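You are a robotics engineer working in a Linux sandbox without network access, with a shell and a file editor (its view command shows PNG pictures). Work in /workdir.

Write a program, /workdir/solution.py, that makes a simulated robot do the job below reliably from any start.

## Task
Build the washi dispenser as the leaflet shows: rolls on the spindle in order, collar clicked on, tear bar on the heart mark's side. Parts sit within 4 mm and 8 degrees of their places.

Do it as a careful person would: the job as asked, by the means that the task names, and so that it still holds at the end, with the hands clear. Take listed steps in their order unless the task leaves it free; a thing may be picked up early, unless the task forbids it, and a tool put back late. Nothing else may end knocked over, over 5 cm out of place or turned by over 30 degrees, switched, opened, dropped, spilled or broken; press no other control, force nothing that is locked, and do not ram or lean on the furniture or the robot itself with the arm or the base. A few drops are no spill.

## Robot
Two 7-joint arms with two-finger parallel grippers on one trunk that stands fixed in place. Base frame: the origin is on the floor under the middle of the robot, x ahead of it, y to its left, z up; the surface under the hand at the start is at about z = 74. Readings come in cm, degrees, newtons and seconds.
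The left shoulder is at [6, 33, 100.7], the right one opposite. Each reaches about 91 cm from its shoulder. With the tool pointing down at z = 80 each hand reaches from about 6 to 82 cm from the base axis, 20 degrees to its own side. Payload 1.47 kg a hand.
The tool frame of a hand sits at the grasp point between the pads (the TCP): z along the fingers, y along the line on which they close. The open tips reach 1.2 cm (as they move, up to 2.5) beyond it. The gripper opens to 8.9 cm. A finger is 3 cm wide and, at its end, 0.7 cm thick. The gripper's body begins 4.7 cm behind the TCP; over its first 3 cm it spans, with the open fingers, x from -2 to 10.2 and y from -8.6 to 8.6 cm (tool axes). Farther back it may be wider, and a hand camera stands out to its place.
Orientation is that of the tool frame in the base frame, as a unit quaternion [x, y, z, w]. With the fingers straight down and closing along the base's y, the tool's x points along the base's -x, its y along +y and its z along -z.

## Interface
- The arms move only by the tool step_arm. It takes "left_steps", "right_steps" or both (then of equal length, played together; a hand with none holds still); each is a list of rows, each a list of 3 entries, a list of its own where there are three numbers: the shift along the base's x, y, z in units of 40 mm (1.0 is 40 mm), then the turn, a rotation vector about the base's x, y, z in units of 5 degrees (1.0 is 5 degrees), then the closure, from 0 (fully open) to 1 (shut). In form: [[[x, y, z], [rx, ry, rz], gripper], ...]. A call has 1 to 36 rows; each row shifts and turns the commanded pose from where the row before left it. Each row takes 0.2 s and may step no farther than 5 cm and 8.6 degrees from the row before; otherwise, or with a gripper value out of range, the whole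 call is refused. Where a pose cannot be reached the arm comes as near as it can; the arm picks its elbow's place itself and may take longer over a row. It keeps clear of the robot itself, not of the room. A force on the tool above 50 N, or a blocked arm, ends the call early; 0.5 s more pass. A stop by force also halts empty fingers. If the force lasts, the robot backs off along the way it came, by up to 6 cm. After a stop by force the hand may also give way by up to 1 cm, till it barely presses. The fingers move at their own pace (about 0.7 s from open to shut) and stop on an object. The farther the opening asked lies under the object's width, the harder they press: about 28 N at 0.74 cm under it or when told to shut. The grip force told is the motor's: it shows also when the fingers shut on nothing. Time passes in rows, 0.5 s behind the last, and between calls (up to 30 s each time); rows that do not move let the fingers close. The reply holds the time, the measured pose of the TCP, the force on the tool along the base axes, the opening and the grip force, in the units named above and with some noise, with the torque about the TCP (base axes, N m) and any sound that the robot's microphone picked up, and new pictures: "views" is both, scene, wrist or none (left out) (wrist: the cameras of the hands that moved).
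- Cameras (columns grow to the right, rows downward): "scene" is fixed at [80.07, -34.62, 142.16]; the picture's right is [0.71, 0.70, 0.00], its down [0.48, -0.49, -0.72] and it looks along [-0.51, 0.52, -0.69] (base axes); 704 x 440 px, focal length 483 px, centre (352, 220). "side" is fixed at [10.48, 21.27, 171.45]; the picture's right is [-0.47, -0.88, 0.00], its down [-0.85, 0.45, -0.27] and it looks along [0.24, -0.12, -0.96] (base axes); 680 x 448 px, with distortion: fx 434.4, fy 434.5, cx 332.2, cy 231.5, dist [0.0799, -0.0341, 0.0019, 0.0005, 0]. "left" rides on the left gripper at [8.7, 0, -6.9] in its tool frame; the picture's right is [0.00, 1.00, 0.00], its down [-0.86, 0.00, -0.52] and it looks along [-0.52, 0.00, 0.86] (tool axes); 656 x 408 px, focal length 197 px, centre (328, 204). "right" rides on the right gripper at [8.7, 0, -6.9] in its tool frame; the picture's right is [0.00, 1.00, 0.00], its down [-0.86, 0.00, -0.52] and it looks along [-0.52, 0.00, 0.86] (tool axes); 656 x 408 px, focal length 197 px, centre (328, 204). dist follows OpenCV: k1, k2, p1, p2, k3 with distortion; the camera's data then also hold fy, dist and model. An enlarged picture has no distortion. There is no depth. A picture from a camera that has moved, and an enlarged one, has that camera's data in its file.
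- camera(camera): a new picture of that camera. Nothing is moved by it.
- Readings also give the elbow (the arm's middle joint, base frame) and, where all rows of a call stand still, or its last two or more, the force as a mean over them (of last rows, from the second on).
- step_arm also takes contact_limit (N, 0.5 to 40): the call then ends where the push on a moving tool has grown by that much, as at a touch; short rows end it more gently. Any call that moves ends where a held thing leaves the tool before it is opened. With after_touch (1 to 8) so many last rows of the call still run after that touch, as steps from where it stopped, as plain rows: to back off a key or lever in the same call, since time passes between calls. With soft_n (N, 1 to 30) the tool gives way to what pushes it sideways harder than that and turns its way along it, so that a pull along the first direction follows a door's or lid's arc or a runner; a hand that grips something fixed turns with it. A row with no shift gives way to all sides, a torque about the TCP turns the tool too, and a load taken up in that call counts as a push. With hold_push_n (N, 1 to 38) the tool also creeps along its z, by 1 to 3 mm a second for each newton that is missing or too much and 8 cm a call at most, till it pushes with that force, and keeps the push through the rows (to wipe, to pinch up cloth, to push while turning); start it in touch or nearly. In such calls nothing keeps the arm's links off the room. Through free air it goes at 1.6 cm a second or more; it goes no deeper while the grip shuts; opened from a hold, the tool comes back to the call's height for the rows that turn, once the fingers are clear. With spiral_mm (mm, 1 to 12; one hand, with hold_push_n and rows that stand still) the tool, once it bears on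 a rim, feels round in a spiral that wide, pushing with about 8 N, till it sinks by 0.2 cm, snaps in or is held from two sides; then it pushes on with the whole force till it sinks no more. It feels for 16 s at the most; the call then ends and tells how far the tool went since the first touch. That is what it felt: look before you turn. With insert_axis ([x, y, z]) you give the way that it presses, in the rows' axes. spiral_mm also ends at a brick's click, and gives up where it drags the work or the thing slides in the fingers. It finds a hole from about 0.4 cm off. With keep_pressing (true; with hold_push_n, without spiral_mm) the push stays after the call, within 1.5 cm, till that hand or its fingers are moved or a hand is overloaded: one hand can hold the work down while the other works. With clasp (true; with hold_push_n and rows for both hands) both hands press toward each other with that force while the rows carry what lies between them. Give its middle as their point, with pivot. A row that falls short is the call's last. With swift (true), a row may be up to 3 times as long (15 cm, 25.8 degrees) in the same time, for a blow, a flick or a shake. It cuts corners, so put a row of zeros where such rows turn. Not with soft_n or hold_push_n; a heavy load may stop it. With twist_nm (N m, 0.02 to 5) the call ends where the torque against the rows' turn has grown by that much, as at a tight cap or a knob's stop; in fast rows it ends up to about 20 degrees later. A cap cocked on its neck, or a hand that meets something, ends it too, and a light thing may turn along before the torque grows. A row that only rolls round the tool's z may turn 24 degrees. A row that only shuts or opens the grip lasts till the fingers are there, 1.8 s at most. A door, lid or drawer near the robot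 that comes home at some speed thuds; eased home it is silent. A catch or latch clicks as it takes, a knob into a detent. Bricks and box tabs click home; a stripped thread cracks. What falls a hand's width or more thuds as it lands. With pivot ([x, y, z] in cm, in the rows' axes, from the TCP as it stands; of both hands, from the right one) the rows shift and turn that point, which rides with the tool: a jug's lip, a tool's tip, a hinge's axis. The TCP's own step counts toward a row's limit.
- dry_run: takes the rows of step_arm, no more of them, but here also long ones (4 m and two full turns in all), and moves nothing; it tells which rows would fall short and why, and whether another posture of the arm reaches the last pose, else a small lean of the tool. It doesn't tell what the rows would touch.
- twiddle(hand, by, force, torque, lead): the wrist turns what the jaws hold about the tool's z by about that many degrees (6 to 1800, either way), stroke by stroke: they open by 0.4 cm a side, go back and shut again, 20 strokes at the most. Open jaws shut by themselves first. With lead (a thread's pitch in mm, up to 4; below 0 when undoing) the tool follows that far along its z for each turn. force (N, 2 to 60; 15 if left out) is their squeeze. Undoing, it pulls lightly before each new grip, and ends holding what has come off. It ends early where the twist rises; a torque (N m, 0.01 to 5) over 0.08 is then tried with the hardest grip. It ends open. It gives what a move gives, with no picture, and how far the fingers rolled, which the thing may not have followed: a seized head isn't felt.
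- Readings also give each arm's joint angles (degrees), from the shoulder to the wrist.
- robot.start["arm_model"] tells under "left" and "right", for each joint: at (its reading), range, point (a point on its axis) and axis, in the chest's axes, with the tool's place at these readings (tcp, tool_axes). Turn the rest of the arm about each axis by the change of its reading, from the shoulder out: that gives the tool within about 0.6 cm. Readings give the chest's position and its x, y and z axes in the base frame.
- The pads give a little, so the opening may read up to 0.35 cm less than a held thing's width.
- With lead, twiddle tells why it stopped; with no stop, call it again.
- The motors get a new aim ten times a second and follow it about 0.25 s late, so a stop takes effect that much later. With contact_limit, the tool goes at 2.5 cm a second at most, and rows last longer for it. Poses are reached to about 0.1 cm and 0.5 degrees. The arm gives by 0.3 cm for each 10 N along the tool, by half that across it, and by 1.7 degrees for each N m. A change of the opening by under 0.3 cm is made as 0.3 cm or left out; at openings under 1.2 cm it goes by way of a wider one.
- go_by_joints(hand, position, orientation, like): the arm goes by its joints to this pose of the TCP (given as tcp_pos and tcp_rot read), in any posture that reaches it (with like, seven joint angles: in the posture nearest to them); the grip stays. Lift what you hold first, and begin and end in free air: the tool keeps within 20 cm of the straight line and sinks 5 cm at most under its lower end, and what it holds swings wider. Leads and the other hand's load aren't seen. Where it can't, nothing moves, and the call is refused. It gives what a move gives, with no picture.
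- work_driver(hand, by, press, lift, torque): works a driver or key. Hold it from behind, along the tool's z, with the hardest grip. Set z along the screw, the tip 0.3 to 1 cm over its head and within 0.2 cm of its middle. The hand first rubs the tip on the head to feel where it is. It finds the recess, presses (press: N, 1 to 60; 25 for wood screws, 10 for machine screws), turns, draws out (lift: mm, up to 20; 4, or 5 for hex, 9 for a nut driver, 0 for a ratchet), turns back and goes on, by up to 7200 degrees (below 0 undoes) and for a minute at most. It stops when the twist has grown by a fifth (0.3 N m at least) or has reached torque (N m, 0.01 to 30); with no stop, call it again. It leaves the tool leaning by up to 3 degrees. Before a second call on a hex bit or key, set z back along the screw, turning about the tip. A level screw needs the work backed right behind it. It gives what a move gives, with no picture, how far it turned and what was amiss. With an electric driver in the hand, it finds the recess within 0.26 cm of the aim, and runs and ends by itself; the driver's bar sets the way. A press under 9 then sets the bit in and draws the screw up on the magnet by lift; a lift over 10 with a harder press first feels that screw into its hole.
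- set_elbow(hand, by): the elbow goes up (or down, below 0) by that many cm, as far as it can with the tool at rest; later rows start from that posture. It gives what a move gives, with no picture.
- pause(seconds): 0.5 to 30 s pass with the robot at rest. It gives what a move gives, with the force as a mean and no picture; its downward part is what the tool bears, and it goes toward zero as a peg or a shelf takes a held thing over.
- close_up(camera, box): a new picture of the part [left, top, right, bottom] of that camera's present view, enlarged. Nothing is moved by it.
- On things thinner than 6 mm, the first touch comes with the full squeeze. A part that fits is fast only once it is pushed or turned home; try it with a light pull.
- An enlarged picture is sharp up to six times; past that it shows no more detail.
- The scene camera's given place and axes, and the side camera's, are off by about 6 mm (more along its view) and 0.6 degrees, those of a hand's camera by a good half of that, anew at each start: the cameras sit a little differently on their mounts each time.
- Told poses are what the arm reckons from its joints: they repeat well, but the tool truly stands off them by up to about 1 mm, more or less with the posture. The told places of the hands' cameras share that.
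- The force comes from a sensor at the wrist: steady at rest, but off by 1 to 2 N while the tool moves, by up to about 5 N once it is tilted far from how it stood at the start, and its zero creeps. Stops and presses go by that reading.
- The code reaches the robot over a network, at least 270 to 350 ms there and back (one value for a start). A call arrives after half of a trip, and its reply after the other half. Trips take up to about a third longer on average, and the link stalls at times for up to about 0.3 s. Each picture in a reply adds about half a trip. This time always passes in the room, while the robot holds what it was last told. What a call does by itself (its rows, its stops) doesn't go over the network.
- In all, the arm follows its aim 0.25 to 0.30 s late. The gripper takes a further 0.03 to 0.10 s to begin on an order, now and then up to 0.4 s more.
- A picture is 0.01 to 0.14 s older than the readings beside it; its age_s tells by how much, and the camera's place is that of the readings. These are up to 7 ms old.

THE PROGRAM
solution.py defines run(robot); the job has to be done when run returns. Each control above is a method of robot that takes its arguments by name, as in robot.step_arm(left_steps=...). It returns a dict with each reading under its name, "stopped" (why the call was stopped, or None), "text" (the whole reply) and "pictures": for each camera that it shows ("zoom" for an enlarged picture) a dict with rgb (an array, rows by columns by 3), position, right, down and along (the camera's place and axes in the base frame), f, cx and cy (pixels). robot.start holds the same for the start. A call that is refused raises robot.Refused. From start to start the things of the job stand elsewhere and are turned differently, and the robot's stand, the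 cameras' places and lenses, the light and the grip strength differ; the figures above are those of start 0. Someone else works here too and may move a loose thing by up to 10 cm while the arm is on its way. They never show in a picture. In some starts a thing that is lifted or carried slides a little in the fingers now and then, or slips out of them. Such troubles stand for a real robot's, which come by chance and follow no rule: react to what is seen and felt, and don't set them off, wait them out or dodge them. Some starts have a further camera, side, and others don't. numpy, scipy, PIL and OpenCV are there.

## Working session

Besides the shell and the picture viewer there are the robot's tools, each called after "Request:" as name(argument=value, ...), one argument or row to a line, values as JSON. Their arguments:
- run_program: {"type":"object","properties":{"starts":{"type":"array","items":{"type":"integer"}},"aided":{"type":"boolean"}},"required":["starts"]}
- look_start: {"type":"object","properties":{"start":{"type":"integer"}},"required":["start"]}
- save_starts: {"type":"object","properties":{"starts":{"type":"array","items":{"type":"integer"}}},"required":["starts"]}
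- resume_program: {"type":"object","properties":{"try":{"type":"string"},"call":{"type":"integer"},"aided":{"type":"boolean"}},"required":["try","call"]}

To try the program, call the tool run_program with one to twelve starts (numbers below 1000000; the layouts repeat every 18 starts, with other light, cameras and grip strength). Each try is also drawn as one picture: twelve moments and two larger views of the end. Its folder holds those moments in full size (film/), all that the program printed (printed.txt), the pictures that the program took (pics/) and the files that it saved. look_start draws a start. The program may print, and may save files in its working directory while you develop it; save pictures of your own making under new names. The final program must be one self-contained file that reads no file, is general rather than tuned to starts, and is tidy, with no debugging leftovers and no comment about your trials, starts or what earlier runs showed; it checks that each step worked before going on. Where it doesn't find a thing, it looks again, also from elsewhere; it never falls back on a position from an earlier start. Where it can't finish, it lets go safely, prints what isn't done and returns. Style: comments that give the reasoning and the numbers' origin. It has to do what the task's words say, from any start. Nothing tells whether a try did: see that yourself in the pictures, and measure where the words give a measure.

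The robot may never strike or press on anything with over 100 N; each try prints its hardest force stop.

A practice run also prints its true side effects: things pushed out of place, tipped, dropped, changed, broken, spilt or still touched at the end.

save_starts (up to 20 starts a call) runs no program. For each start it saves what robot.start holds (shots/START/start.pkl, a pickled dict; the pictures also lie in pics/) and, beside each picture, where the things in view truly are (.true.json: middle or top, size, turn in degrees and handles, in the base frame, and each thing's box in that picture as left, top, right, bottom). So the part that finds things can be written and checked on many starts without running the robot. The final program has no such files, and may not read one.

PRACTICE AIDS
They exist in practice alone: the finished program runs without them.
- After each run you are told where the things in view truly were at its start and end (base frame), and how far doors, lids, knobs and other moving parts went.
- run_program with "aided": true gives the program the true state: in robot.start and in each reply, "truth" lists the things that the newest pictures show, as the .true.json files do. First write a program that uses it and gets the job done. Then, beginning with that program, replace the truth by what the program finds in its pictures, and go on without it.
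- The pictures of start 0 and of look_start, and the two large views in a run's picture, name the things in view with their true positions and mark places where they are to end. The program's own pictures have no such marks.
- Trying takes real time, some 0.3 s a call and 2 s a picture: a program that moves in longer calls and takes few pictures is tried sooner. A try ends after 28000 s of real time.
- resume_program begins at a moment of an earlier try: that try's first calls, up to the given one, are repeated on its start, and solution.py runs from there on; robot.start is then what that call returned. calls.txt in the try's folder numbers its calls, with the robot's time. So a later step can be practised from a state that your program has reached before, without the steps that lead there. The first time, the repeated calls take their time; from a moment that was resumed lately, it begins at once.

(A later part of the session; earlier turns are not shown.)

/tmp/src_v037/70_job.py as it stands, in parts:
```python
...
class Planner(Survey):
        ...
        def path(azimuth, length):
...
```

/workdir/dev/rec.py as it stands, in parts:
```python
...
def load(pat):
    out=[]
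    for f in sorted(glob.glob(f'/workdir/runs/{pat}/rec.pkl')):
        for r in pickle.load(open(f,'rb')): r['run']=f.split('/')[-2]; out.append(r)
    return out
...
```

View /workdir/runs/039_start516/film.png

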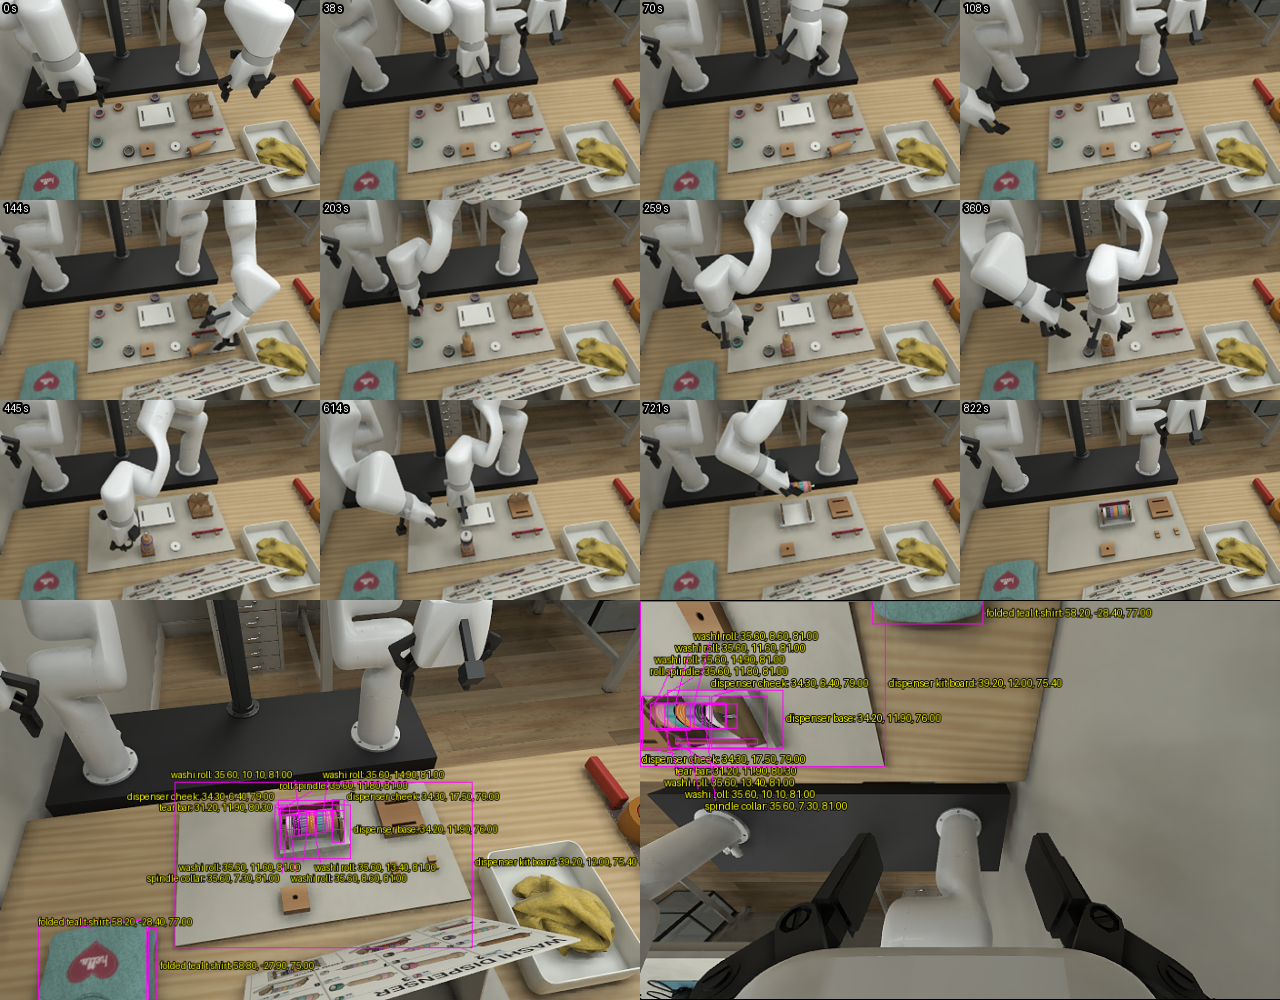

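```bash
cd /workdir && for s in 515 520; do ls runs/039_start$s/pics | grep png | head -12 | tr '\n' ' '; echo ...; ls runs/039_start$s/pics | grep png | tail -8 | tr '\n' ' '; echo; done; sed -n 1,40p solution.py; grep -n -iE "heart" solution.py | head -20; ls *.py *.sh
```

```text
000_left.png 000_right.png 000_scene.png 000_side.png 006_zoom.png 008_zoom.png 011_zoom.png 014_zoom.png 016_zoom.png 021_zoom.png 024_zoom.png 028_zoom.png ...
396_zoom.png 400_zoom.png 411_zoom.png 412_zoom.png 422_zoom.png 423_zoom.png 428_zoom.png 430_zoom.png 
000_left.png 000_right.png 000_scene.png 000_side.png 006_zoom.png 008_zoom.png 011_zoom.png 013_zoom.png 016_zoom.png 020_zoom.png 022_zoom.png 025_zoom.png ...
378_zoom.png 384_zoom.png 394_zoom.png 395_zoom.png 405_zoom.png 406_zoom.png 412_zoom.png 415_zoom.png 
"""Build the washi tape dispenser as its leaflet shows.

The spindle is stood in the stand and takes the five rolls and the collar. Then the two cheeks go into the base,
the loaded spindle into their notches and the tear bar into their slits, on the side of the heart mark.

Parts are found by fitting models of their edges to the hand cameras' pictures, once those cameras have been
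calibrated on the base. The joints have under a millimetre of play, so a held part is measured against its host
just before it goes in, and again after it has been let go. After a mishap all loose parts are looked for anew
and the step is repeated.
"""
import copy
import functools
import heapq
import itertools

import cv2
import numpy as np
from scipy.spatial.transform import Rotation

# ------------------------------------------------------------------ frames
# Lengths are in cm and angles in degrees. A pose is a 4 x 4 matrix.

X, Y, Z = np.eye(3)


def unit(v):
    return v / np.maximum(np.linalg.norm(v, axis=-1, keepdims=True), 1e-9)


def turn(rotvec):
    return Rotation.from_rotvec(np.array(rotvec, float), degrees=True).as_matrix()


def rotvec(R):
    return Rotation.from_matrix(R[:3, :3]).as_rotvec(degrees=True)


def pose(position=(0, 0, 0), R=np.eye(3)):
    T = np.eye(4)
    T[:3, :3], T[:3, 3] = R, position
4:the loaded spindle into their notches and the tear bar into their slits, on the side of the heart mark.
320:# Base: the origin in the middle of its top, the heart on its -x side, a slot for a cheek at each end.
1309:    def find_heart(self):
1310:        """Turn the base's frame so that the heart, a red mark amid one long side, is on its -x side."""
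1329:        raise Trouble("the heart mark is not to be seen")
2137:            ("find the heart mark", self.find_heart),
2140:            # As on the leaflet's plan: with the heart in front, the flange is on the left.
mk.sh
mont.py
solution.py
tr.py
```

```bash
cd /workdir && grep -n -iE "leaflet|order" solution.py | head -30; sed -n 2120,2213p solution.py; python - <<'E'
import glob, cv2, numpy as np
rows=[]
for s in range(515,521):
    fs=sorted(glob.glob(f'runs/039_start{s}/pics/*_zoom.png'))
    r=[]
    for f in fs[-2:]:
        im=cv2.imread(f); h,w=im.shape[:2]; k=min(400/w,260/h)
        im=cv2.resize(im,None,fx=k,fy=k,interpolation=cv2.INTER_AREA)
        c=np.zeros((260,400,3),np.uint8); c[:im.shape[0],:im.shape[1]]=im
        cv2.putText(c,str(s),(4,18),0,0.6,(0,255,255),2); r.append(c)
    rows.append(np.hstack(r))
cv2.imwrite('/tmp/end039.png',np.vstack([np.hstack(rows[i:i+2]) for i in (0,2,4)]))
E
```

```text
1:"""Build the washi tape dispenser as its leaflet shows.
115:        order = np.argsort(axes)
116:        normals = np.vstack([np.c_[n, np.zeros(len(n))], Z, -Z])[:, order]
121:        return self.solids(np.c_[normals, np.r_[(n * a).sum(1), high, -low]], [0], np.vstack(wire)[:, order])
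340:# The leaflet, a sheet 42 cm wide that leans back by 30 degrees; the origin in the middle of its foot.
341:LEAFLET = Shape(0.6).prism([(0, 0), (15.3, 26.5), (19.3, 0)], -21, 21, (0, 2, 1))
342:LEAFLET.line((0, -21, 0.3), (0, 21, 0.3))
344:    LEAFLET.line((0, y, 0), (11.5, y, 20))
354:# The leaflet's steps 2 to 6, from the flange up, with each roll's colour relative to its white core.
456:    return cv2.remap(image, np.float32(pixels), None, cv2.INTER_LINEAR, borderMode=cv2.BORDER_REPLICATE)
1207:        self.board, self.stand, self.leaflet = Thing("board", BOARD), Thing("stand", STAND), Thing("leaflet", LEAFLET)
1217:        self.things += [self.board, self.stand, self.leaflet, *self.holders, *self.neighbours, *self.parts]
1238:                # The leaflet stands some way behind the board and about square to it. It only has to be kept clear
1240:                leaflet = best_fit([Fit(LEAFLET, board.pose @ pose((x, 0, -1), turn(a * Z)), [2, 4, 0.1, 0.1, 0.1, 4])
1242:                self.leaflet.pose = (level(leaflet.pose, TABLE_Z) if leaflet.score > 0.5
1295:        leaflet = Fit(LEAFLET, self.leaflet.pose, [0.8, 0.8, 0.1, 0.1, 0.1, 1.5]).settle([view])
1296:        if leaflet.score > 0.5:
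1297:            self.leaflet.pose = level(leaflet.pose, TABLE_Z)
1390:        """Nothing floats, what shows on the leaflet is a drawing, and what shows in a twin's place is that twin."""
1394:        return (gap(found, self.scenery(part, self.leaflet)) < 1.2 and gap(found, [(LEAFLET, self.leaflet.pose)]) > -0.8
2124:        """The leaflet's steps in their order, each with its name."""
2140:            # As on the leaflet's plan: with the heart in front, the flange is on the left.
        if astray:
            raise Trouble("not seen in place: " + ", ".join(astray))

    def steps(self):
        """The leaflet's steps in their order, each with its name."""
        def step(name, *joint, **options):
            return name, functools.partial(self.build_in, Joint(*joint, **options))

        spindle, base = self.spindle, self.base
        steps = [("find the kit", self.survey), step("stand the spindle up", spindle, self.stand, ON_STAND, 1.35, 3.3)]
        for k, roll in enumerate(self.rolls):
            seat = FLANGE_TOP + (k + 0.5) * ROLL_H
            steps.append(step(f"thread the {roll.name}", roll, spindle, pose(seat * Z), BARREL_END + ROLL_H / 2 - seat,
                              PIN_END + 2.6 - seat, slide=max(1.5 - seat, 0)))
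        return steps + [
            step("click the collar on", self.collar, spindle, pose((BARREL_END + COLLAR_H / 2) * Z),
                 PIN_END - BARREL_END, 5),
            ("find the heart mark", self.find_heart),
            step("set the first cheek in", self.cheeks[0], base, pose(-SLOT_Y * Y), TAB, 3.3, push=12),
            step("set the second cheek in", self.cheeks[1], base, pose(SLOT_Y * Y), TAB, 3.3, push=12),
            # As on the leaflet's plan: with the heart in front, the flange is on the left.
            step("lay the spindle in the notches", spindle, base, pose((NOTCH_X, 0, NOTCH_Z + PIN_R), turn(90 * X)),
                 3.2, 4.8),
            step("set the tear bar in", self.bar, base, pose((SLIT_X, 0, SLIT_Z + BAR_H / 2), turn(90 * Z)),
                 SLIT_TOP - SLIT_Z, 3.1, push=10),
            ("check the dispenser", self.check_dispenser)]

    # -------------------------------------------------- when a step goes wrong

    def withdraw(self):
        """Take the hands away from whatever they are near, the way they came."""
        for arm in sorted(self.arms, key=lambda arm: arm.load is not None):
            arm.rows(arm.still(1))
            if gap(arm.shapes(), self.scenery() + self.other(arm).shapes()) < 2:
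                part = arm.load
                if part and not arm.line(shifted(arm.tool, 5 * Z), 0.5, contact_limit=15):
                    arm.load = None
                    part.lose()
                if not arm.load:
                    arm.open_to(loosened(arm.width))
                    arm.line(backed(arm.tool, 5), 0.5, contact_limit=10)
            self.rise(arm)
            if not arm.load and arm.width < OPEN - 0.5:
                arm.open_to(OPEN)

    def recover(self):
        """Anything loose may have been moved, so all of it is looked for anew."""
        self.withdraw()
        if self.board.pose is not None:
            self.follow_board()
            # The base and the standing spindle are measured whenever something is added to them.
            kept, spindle = [self.base] + [arm.load for arm in self.arms], self.spindle
            if spindle.pose is not None:
                kept += [spindle] * int(apart(spindle.pose, self.stand.pose @ ON_STAND)[0] < 1)
            for part in self.parts:
                if part not in kept:
                    part.lose()
            if self.missing():
                self.search([])

    def insist(self, action):
        """Try a step till it works, eight times at most."""
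        self.tried = []
        for attempt in range(8):
            try:
                if attempt:
                    self.recover()
                action()
                return True
            except Trouble as trouble:
                print(trouble)
        return False

    def clear_hands(self):
        self.withdraw()
        for arm in self.arms:
            if arm.load:
                self.put_back(arm)
        for arm in self.arms:
            self.travel(arm, arm.rest, unseen=True)


def run(robot):
    job = Job(robot)
    steps = job.steps()
    while steps and job.insist(steps[0][1]):
        del steps[0]
    for _ in range(3):
        try:
            job.clear_hands()
            break
        except Trouble as trouble:
            print(trouble)
    print("Not done: " + "; ".join(name for name, _ in steps) if steps else "The dispenser is built.")
```

View /tmp/end039.png

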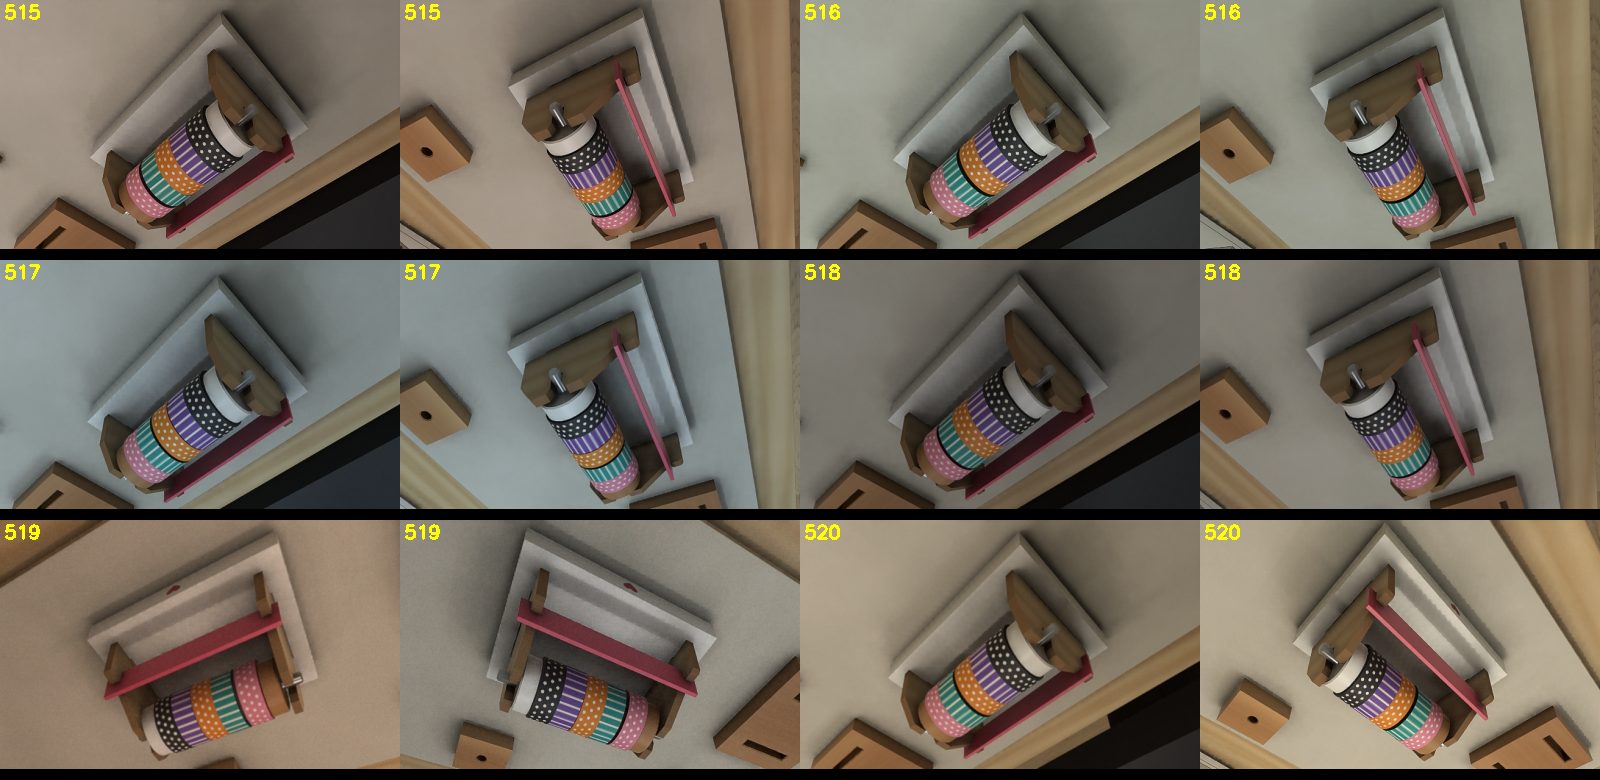

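```bash
cd /workdir && sed -n 352,362p solution.py; sed -n 1285,1300p solution.py; python - <<'E'
import glob, cv2, numpy as np
tiles=[]
for s in range(515,521):
    fs=sorted(glob.glob(f'runs/039_start{s}/pics/*_zoom.png'))[:12]
    r=[]
    for f in fs:
        im=cv2.resize(cv2.imread(f),(130,82),interpolation=cv2.INTER_AREA)
        cv2.putText(im,f.split('/')[-1][:3],(2,12),0,0.4,(0,255,255),1); r.append(im)
    tiles.append(np.hstack(r))
cv2.imwrite('/tmp/first039.png',np.vstack(tiles))
E
```

```text
WALLS = Shape(20).box((-90, 80), (-80, WALL_Y), (-1, 120)).box((58, 80), (-80, 120), (-1, 120))

# The leaflet's steps 2 to 6, from the flange up, with each roll's colour relative to its white core.
ROLL_COLOURS = {"pink": (0.94, 0.61, 0.74), "teal": (0.25, 0.64, 0.65), "orange": (0.95, 0.59, 0.30),
                "purple": (0.54, 0.43, 0.76), "black": (0.29, 0.29, 0.32)}


# ------------------------------------------------------------------ seeing
# Things are found by their edges: a shape's edge points are projected into a picture, and its
# pose is changed till they lie on the picture's edges. That holds under any light and colour cast.

        if arm is None:
            return
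        view = self.look(arm, carry(self.board.pose, block((4, 0, 0), (24, 30, 0))))
        x, y = self.board.pose[:2, 3]
        lying = stances(0, UPRIGHT, heading(self.board.pose[:3, 0]) + span(-30, 30, 2))
        guesses = [T for _, T in propose(view, BOARD, lying, (x - 12, x + 12, y - 12, y + 12), 3, 0.8)]
        board = best_fit([Fit(BOARD, T, [0.6, 0.6, 0.3, 0.3, 0.3, 1]) for T in [self.board.pose] + guesses], [view],
                         self.screens_of(self.stand, *self.holders))
        if board.score > 0.5:
            self.set_board(board.pose)
        leaflet = Fit(LEAFLET, self.leaflet.pose, [0.8, 0.8, 0.1, 0.1, 0.1, 1.5]).settle([view])
        if leaflet.score > 0.5:
            self.leaflet.pose = level(leaflet.pose, TABLE_Z)

    def follow_board(self):
        """The board is loose too. If it has been moved, what lies on it has gone along."""
```

View /tmp/first039.png

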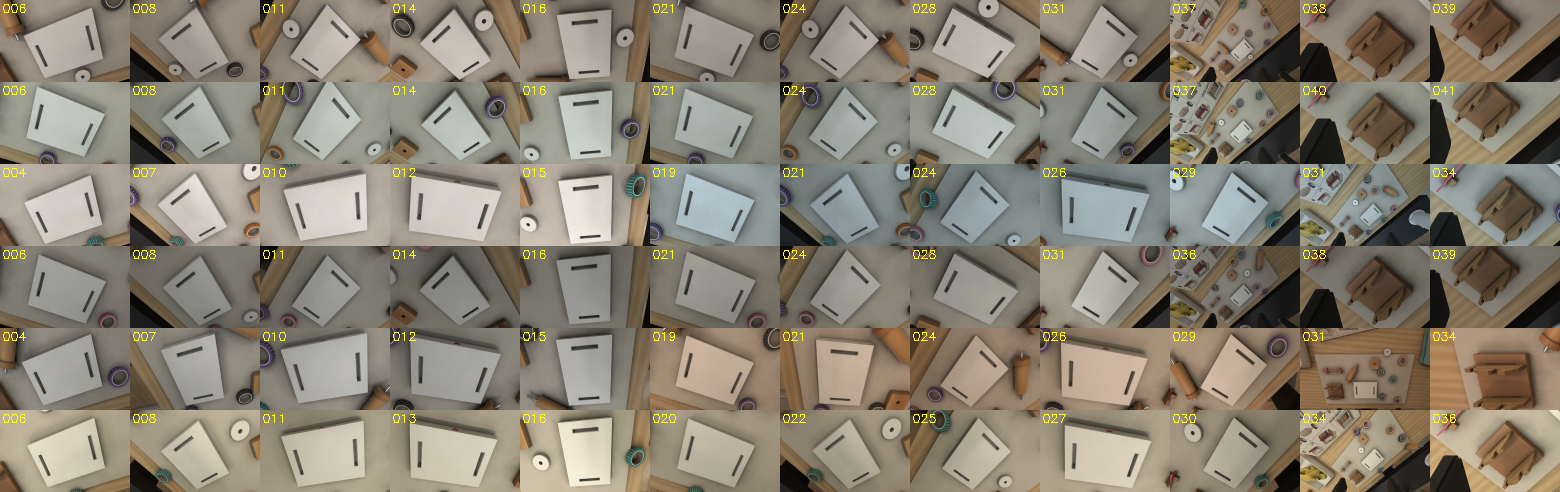

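```bash
cd /workdir && python - <<'E'
import glob, cv2, numpy as np
tiles=[]
for s in range(515,521):
    f=sorted(glob.glob(f'runs/039_start{s}/pics/*_zoom.png'))[9]
    im=cv2.imread(f); print(s,im.shape)
    im=cv2.resize(im,(640,400),interpolation=cv2.INTER_AREA)
    cv2.putText(im,str(s),(560,20),0,0.6,(0,255,255),2); tiles.append(im)
cv2.imwrite('/tmp/leaf039.png',np.vstack([np.hstack(tiles[:3]),np.hstack(tiles[3:])]))
E
ls /tmp/*leaf* 2>/dev/null; ls /workdir
```

```text
515 (408, 656, 3)
516 (408, 656, 3)
517 (408, 656, 3)
518 (408, 656, 3)
519 (408, 656, 3)
520 (408, 656, 3)
/tmp/leaf039.png
dev
mk.sh
mont.py
pics
runs
shots
solution.py
src
start0
tr.py
v
```

View /tmp/leaf039.png

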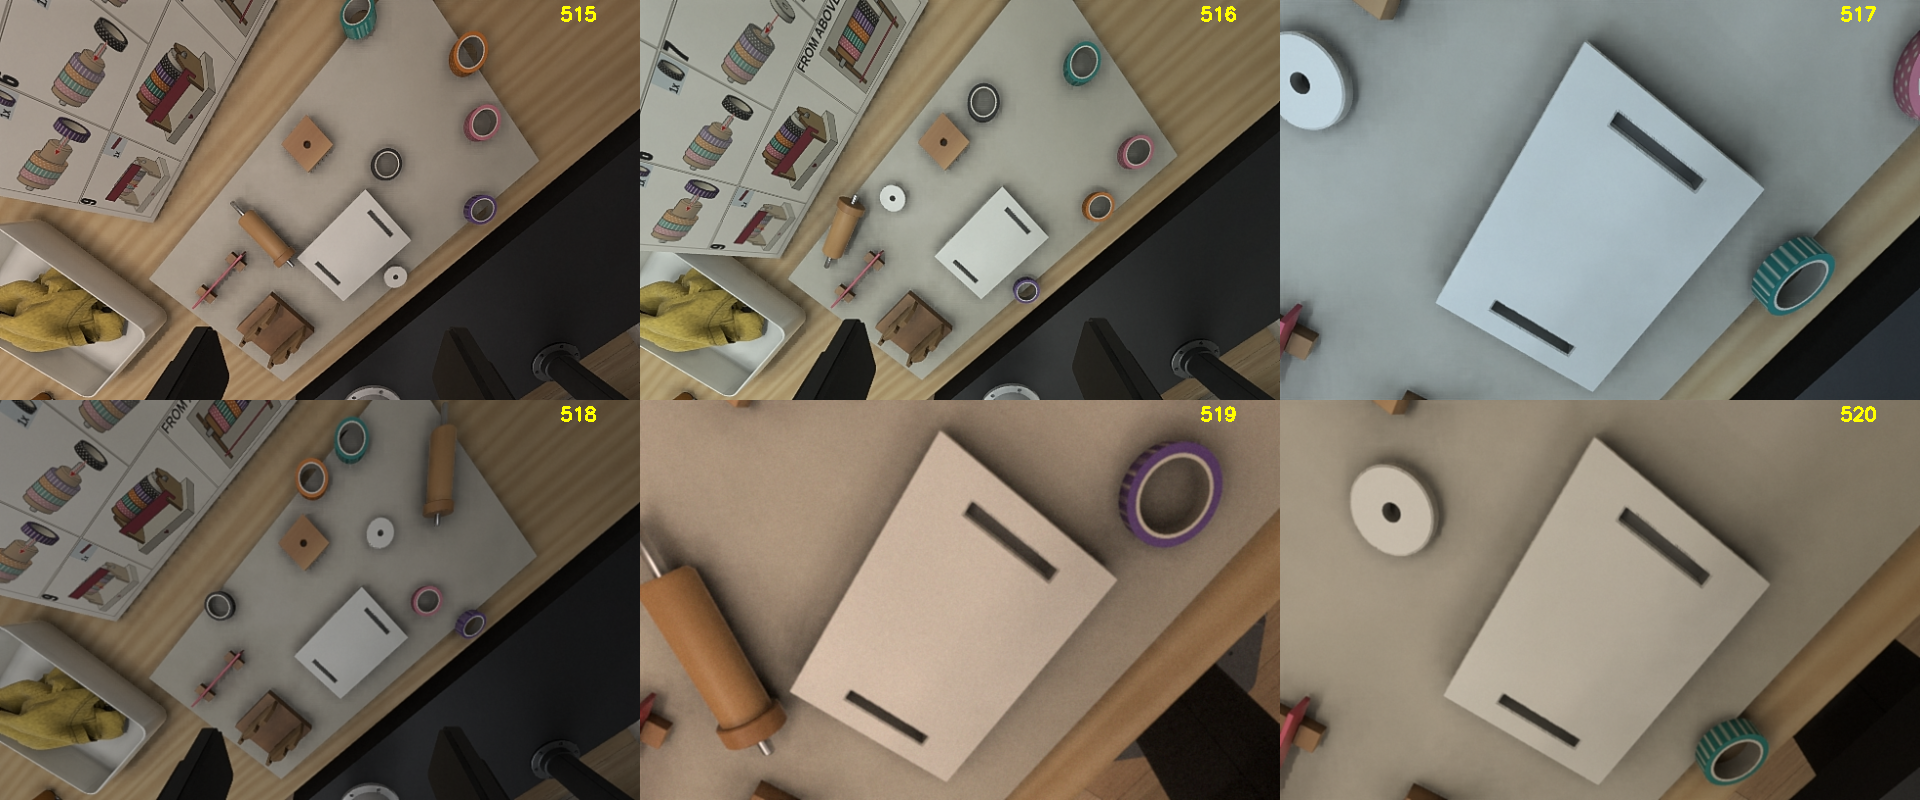

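```bash
cd /workdir && cat runs/039_start515/pics/037_zoom.json | head -c 600; echo; python - <<'E'
import glob, cv2, json, numpy as np
tiles=[]
for d in sorted(glob.glob('runs/038_start5*'))+sorted(glob.glob('runs/039_start5*')):
    fs=sorted(glob.glob(d+'/pics/*_zoom.png'))[:16]
    def foc(f):
        j=json.load(open(f[:-4]+'.json')); return j.get('f',j.get('fx',1e9))
    f=min(fs,key=foc)
    im=cv2.imread(f)[:260,:320]
    im=cv2.resize(im,(320,260))
    im=np.clip(im*(200/np.percentile(im,90)),0,255).astype(np.uint8)
    cv2.putText(im,d[-3:],(270,250),0,0.6,(0,0,255),2); tiles.append(im)
cv2.imwrite('/tmp/leaf_all.png',np.vstack([np.hstack(tiles[i:i+6]) for i in (0,6,12)]))
E
```

```text
{"position": [43.85, 7.3, 116.87], "right": [-0.7063, -0.7079, 0.0026], "down": [-0.665, 0.6648, 0.3403], "along": [-0.2427, 0.2386, -0.9403], "f": 270.9, "cx": 341.7, "cy": 280.0, "age_s": 0.041}
```

View /tmp/leaf_all.png

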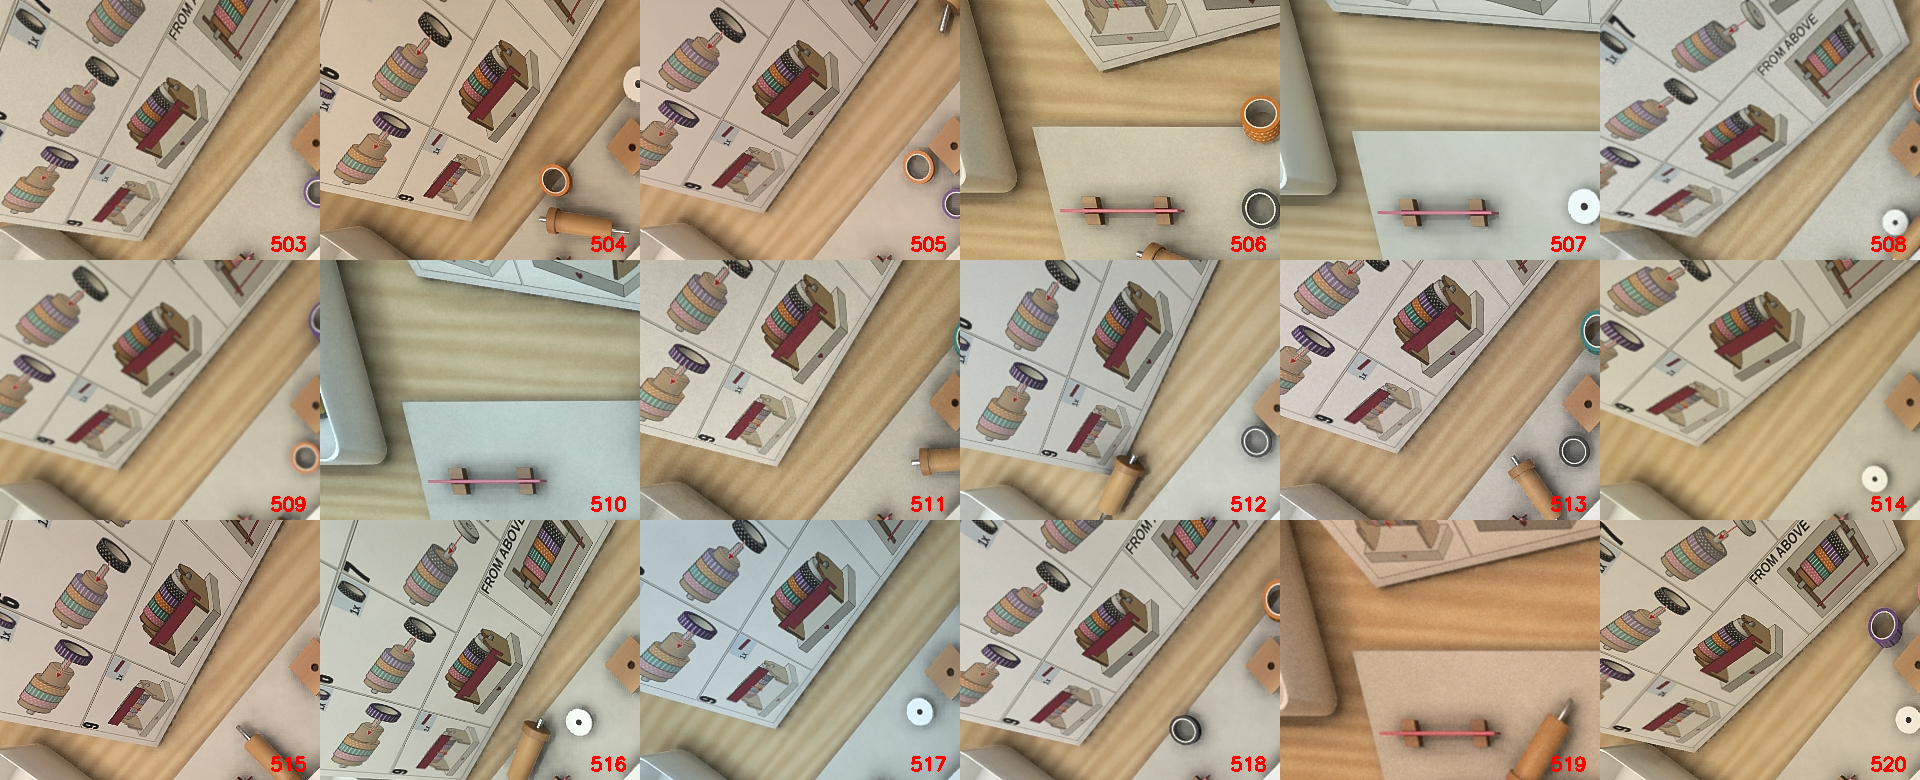

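```bash
cd /workdir && python - <<'E'
import glob, cv2, numpy as np, os
rows=[]
for d in ['runs/038_start506','runs/038_start507','runs/038_start510','runs/039_start519']:
    r=[]
    for n in ('left','right','side'):
        f=f'{d}/pics/000_{n}.png'
        im=cv2.resize(cv2.imread(f),(600,380)) if os.path.exists(f) else np.zeros((380,600,3),np.uint8)
        cv2.putText(im,d[-3:]+n,(4,370),0,0.6,(0,0,255),2); r.append(im)
    rows.append(np.hstack(r))
cv2.imwrite('/tmp/leaf4.png',np.vstack(rows))
E
```

```text
(no output)
```

View /tmp/leaf4.png

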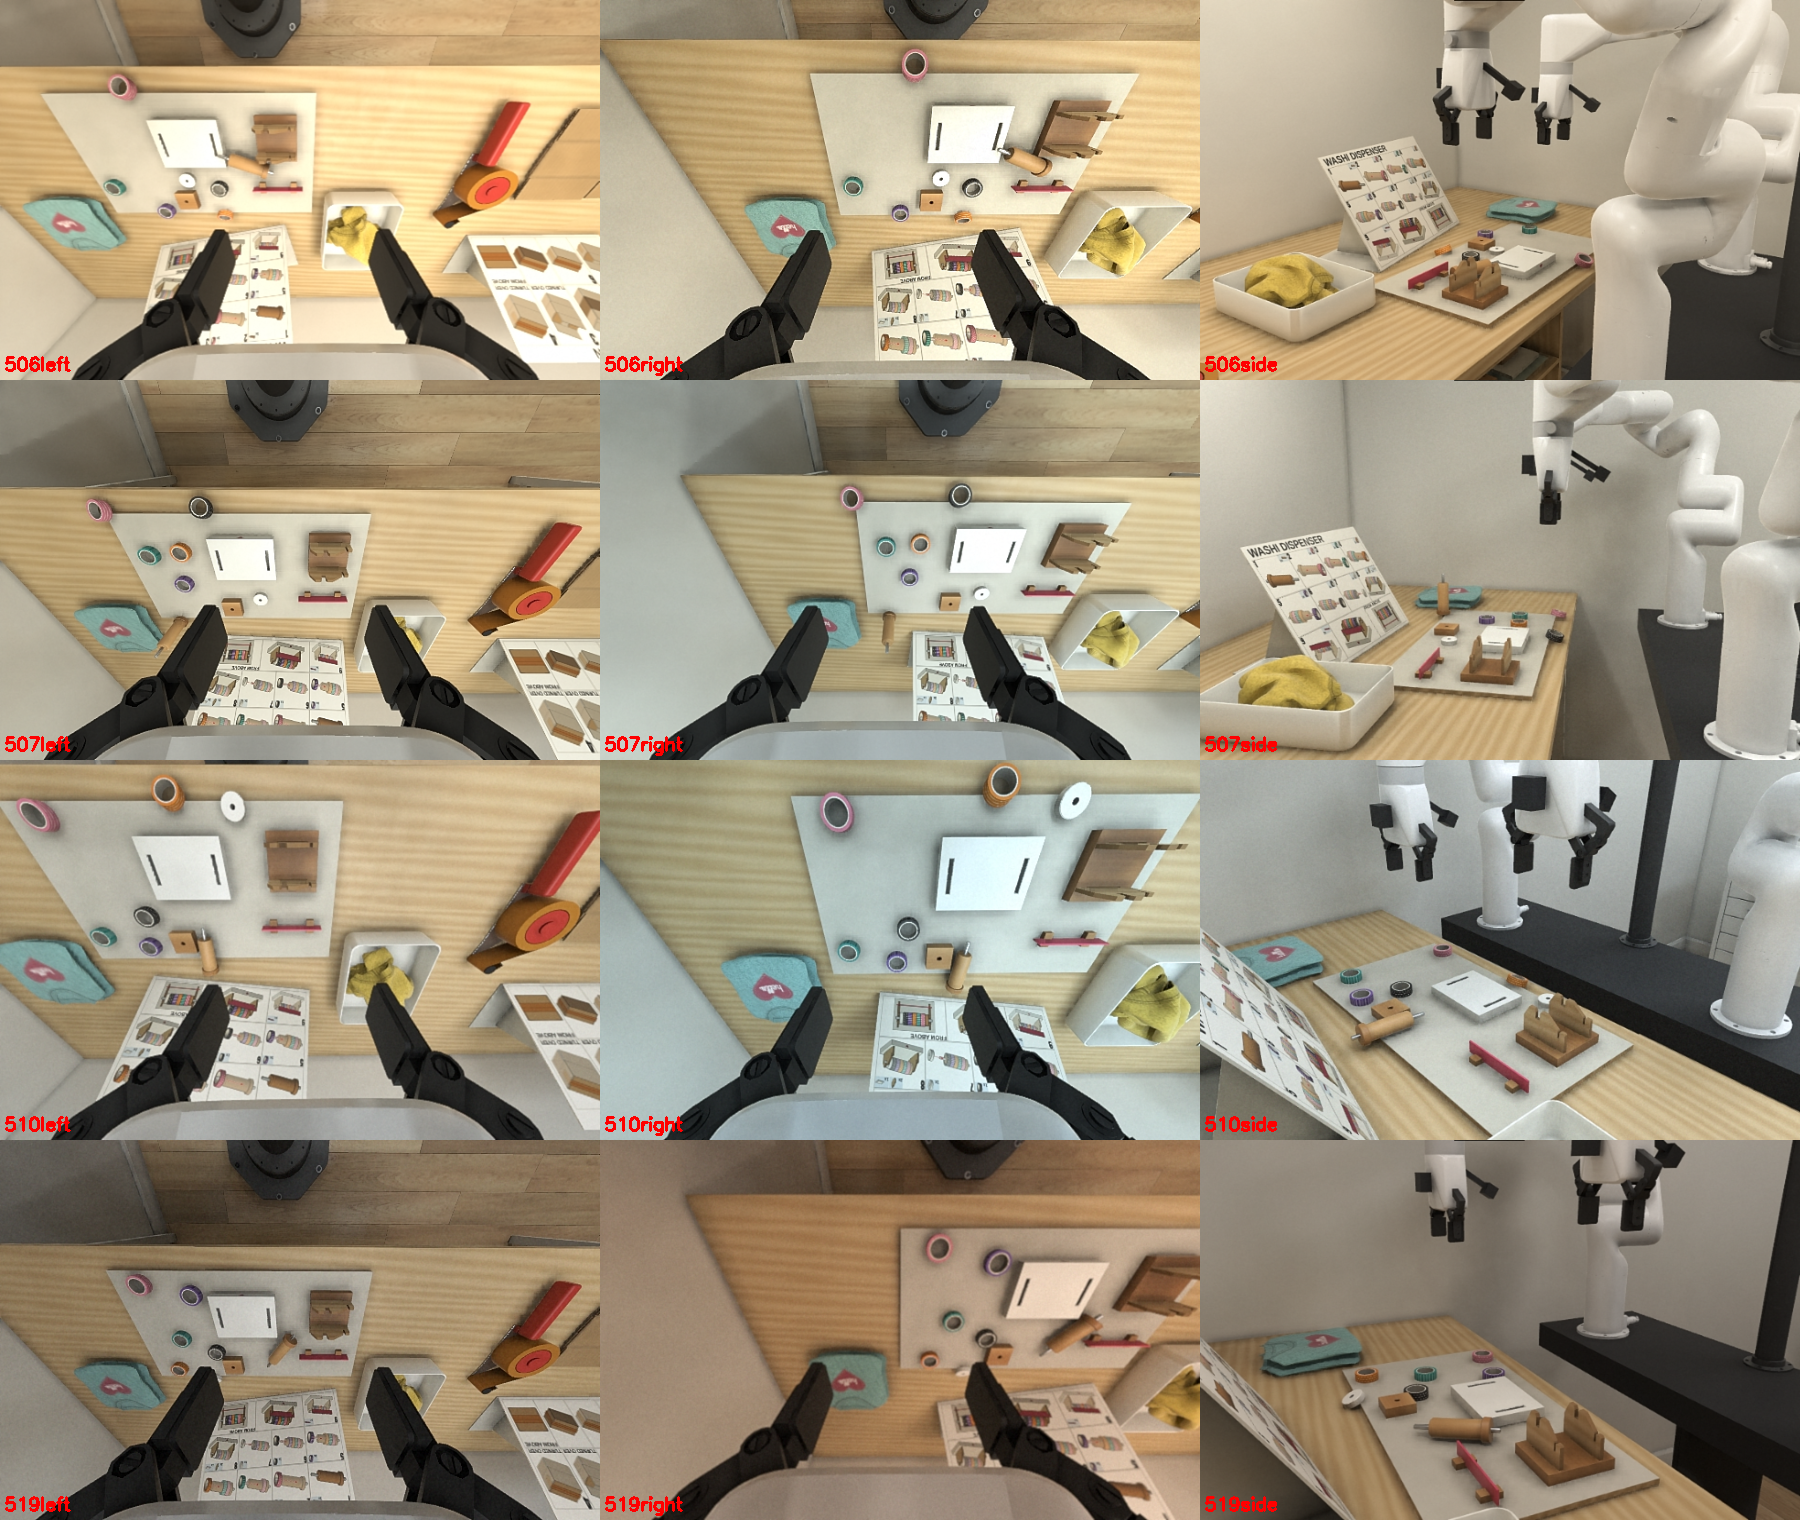

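```bash
cd /workdir && python - <<'E'
import cv2, numpy as np
spec=[('runs/038_start506','right',(290,240,490,390)),('runs/038_start507','left',(200,265,400,380)),
      ('runs/038_start510','right',(285,240,485,365)),('runs/039_start519','left',(200,260,400,395))]
t=[]
for d,n,(a,b,c,e) in spec:
    im=cv2.imread(f'{d}/pics/000_{n}.png')[b:e,a:c][::-1,::-1]
    im=cv2.resize(im,None,fx=3.5,fy=3.5,interpolation=cv2.INTER_CUBIC)
    k=np.zeros((530,700,3),np.uint8); k[:im.shape[0],:im.shape[1]]=im
    cv2.putText(k,d[-3:],(4,520),0,0.8,(0,0,255),2); t.append(k)
cv2.imwrite('/tmp/leaf4z.png',np.vstack([np.hstack(t[:2]),np.hstack(t[2:])]))
E
md5sum solution.py runs/038_start503/solution.py runs/039_start520/solution.py
```

```text
b59e049a8e934b97331cefbb03ccbc95  solution.py
b59e049a8e934b97331cefbb03ccbc95  runs/038_start503/solution.py
b59e049a8e934b97331cefbb03ccbc95  runs/039_start520/solution.py
```

View /tmp/leaf4z.png

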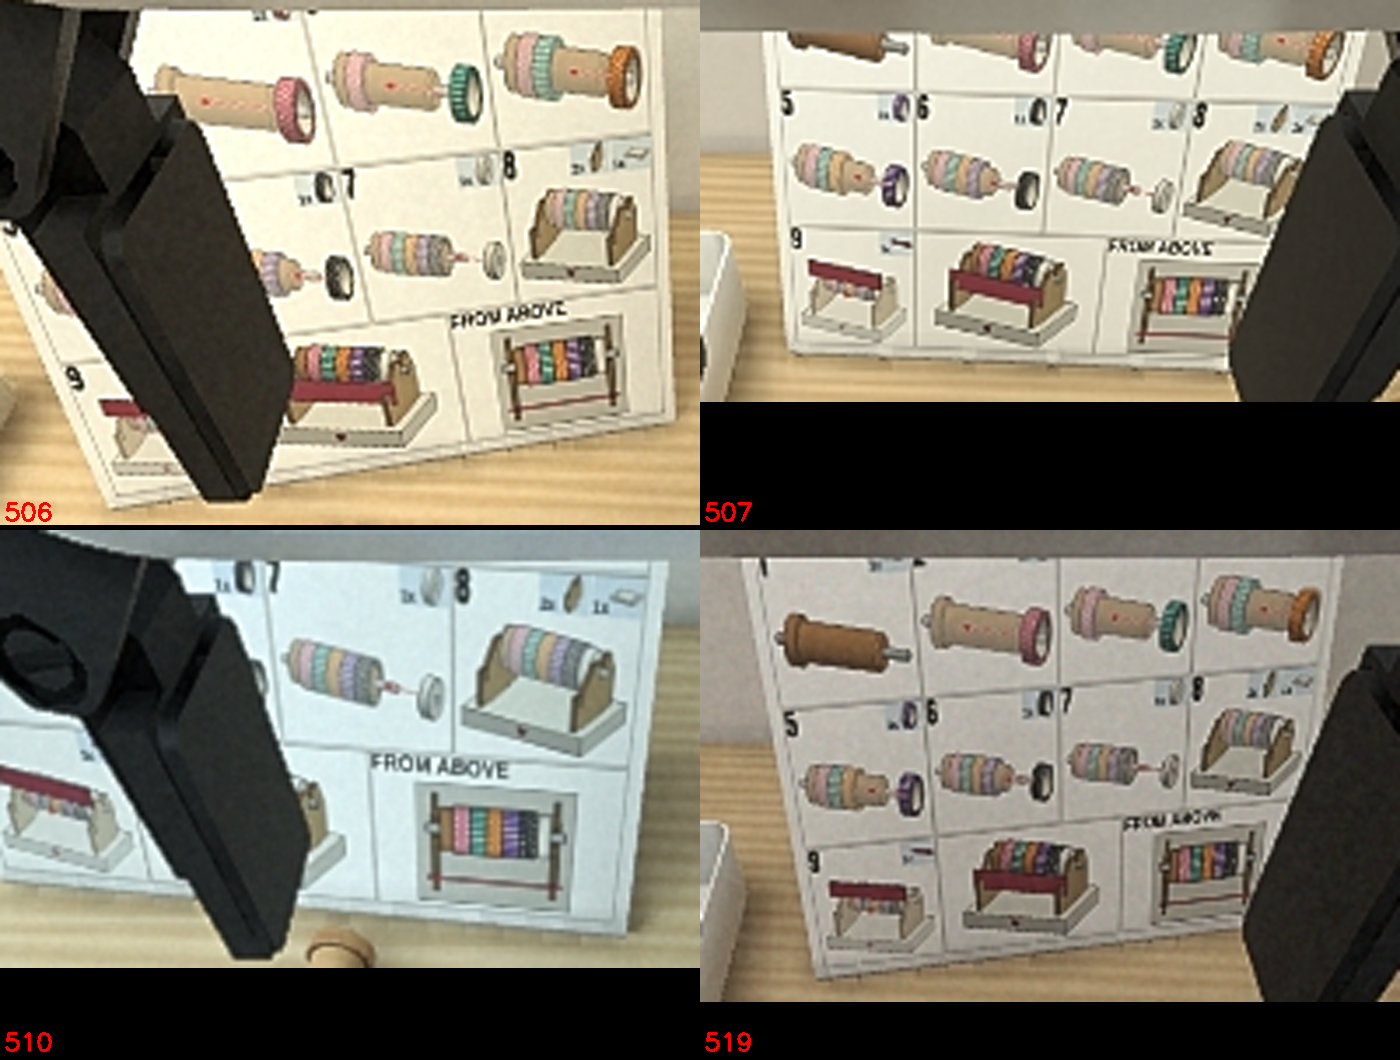

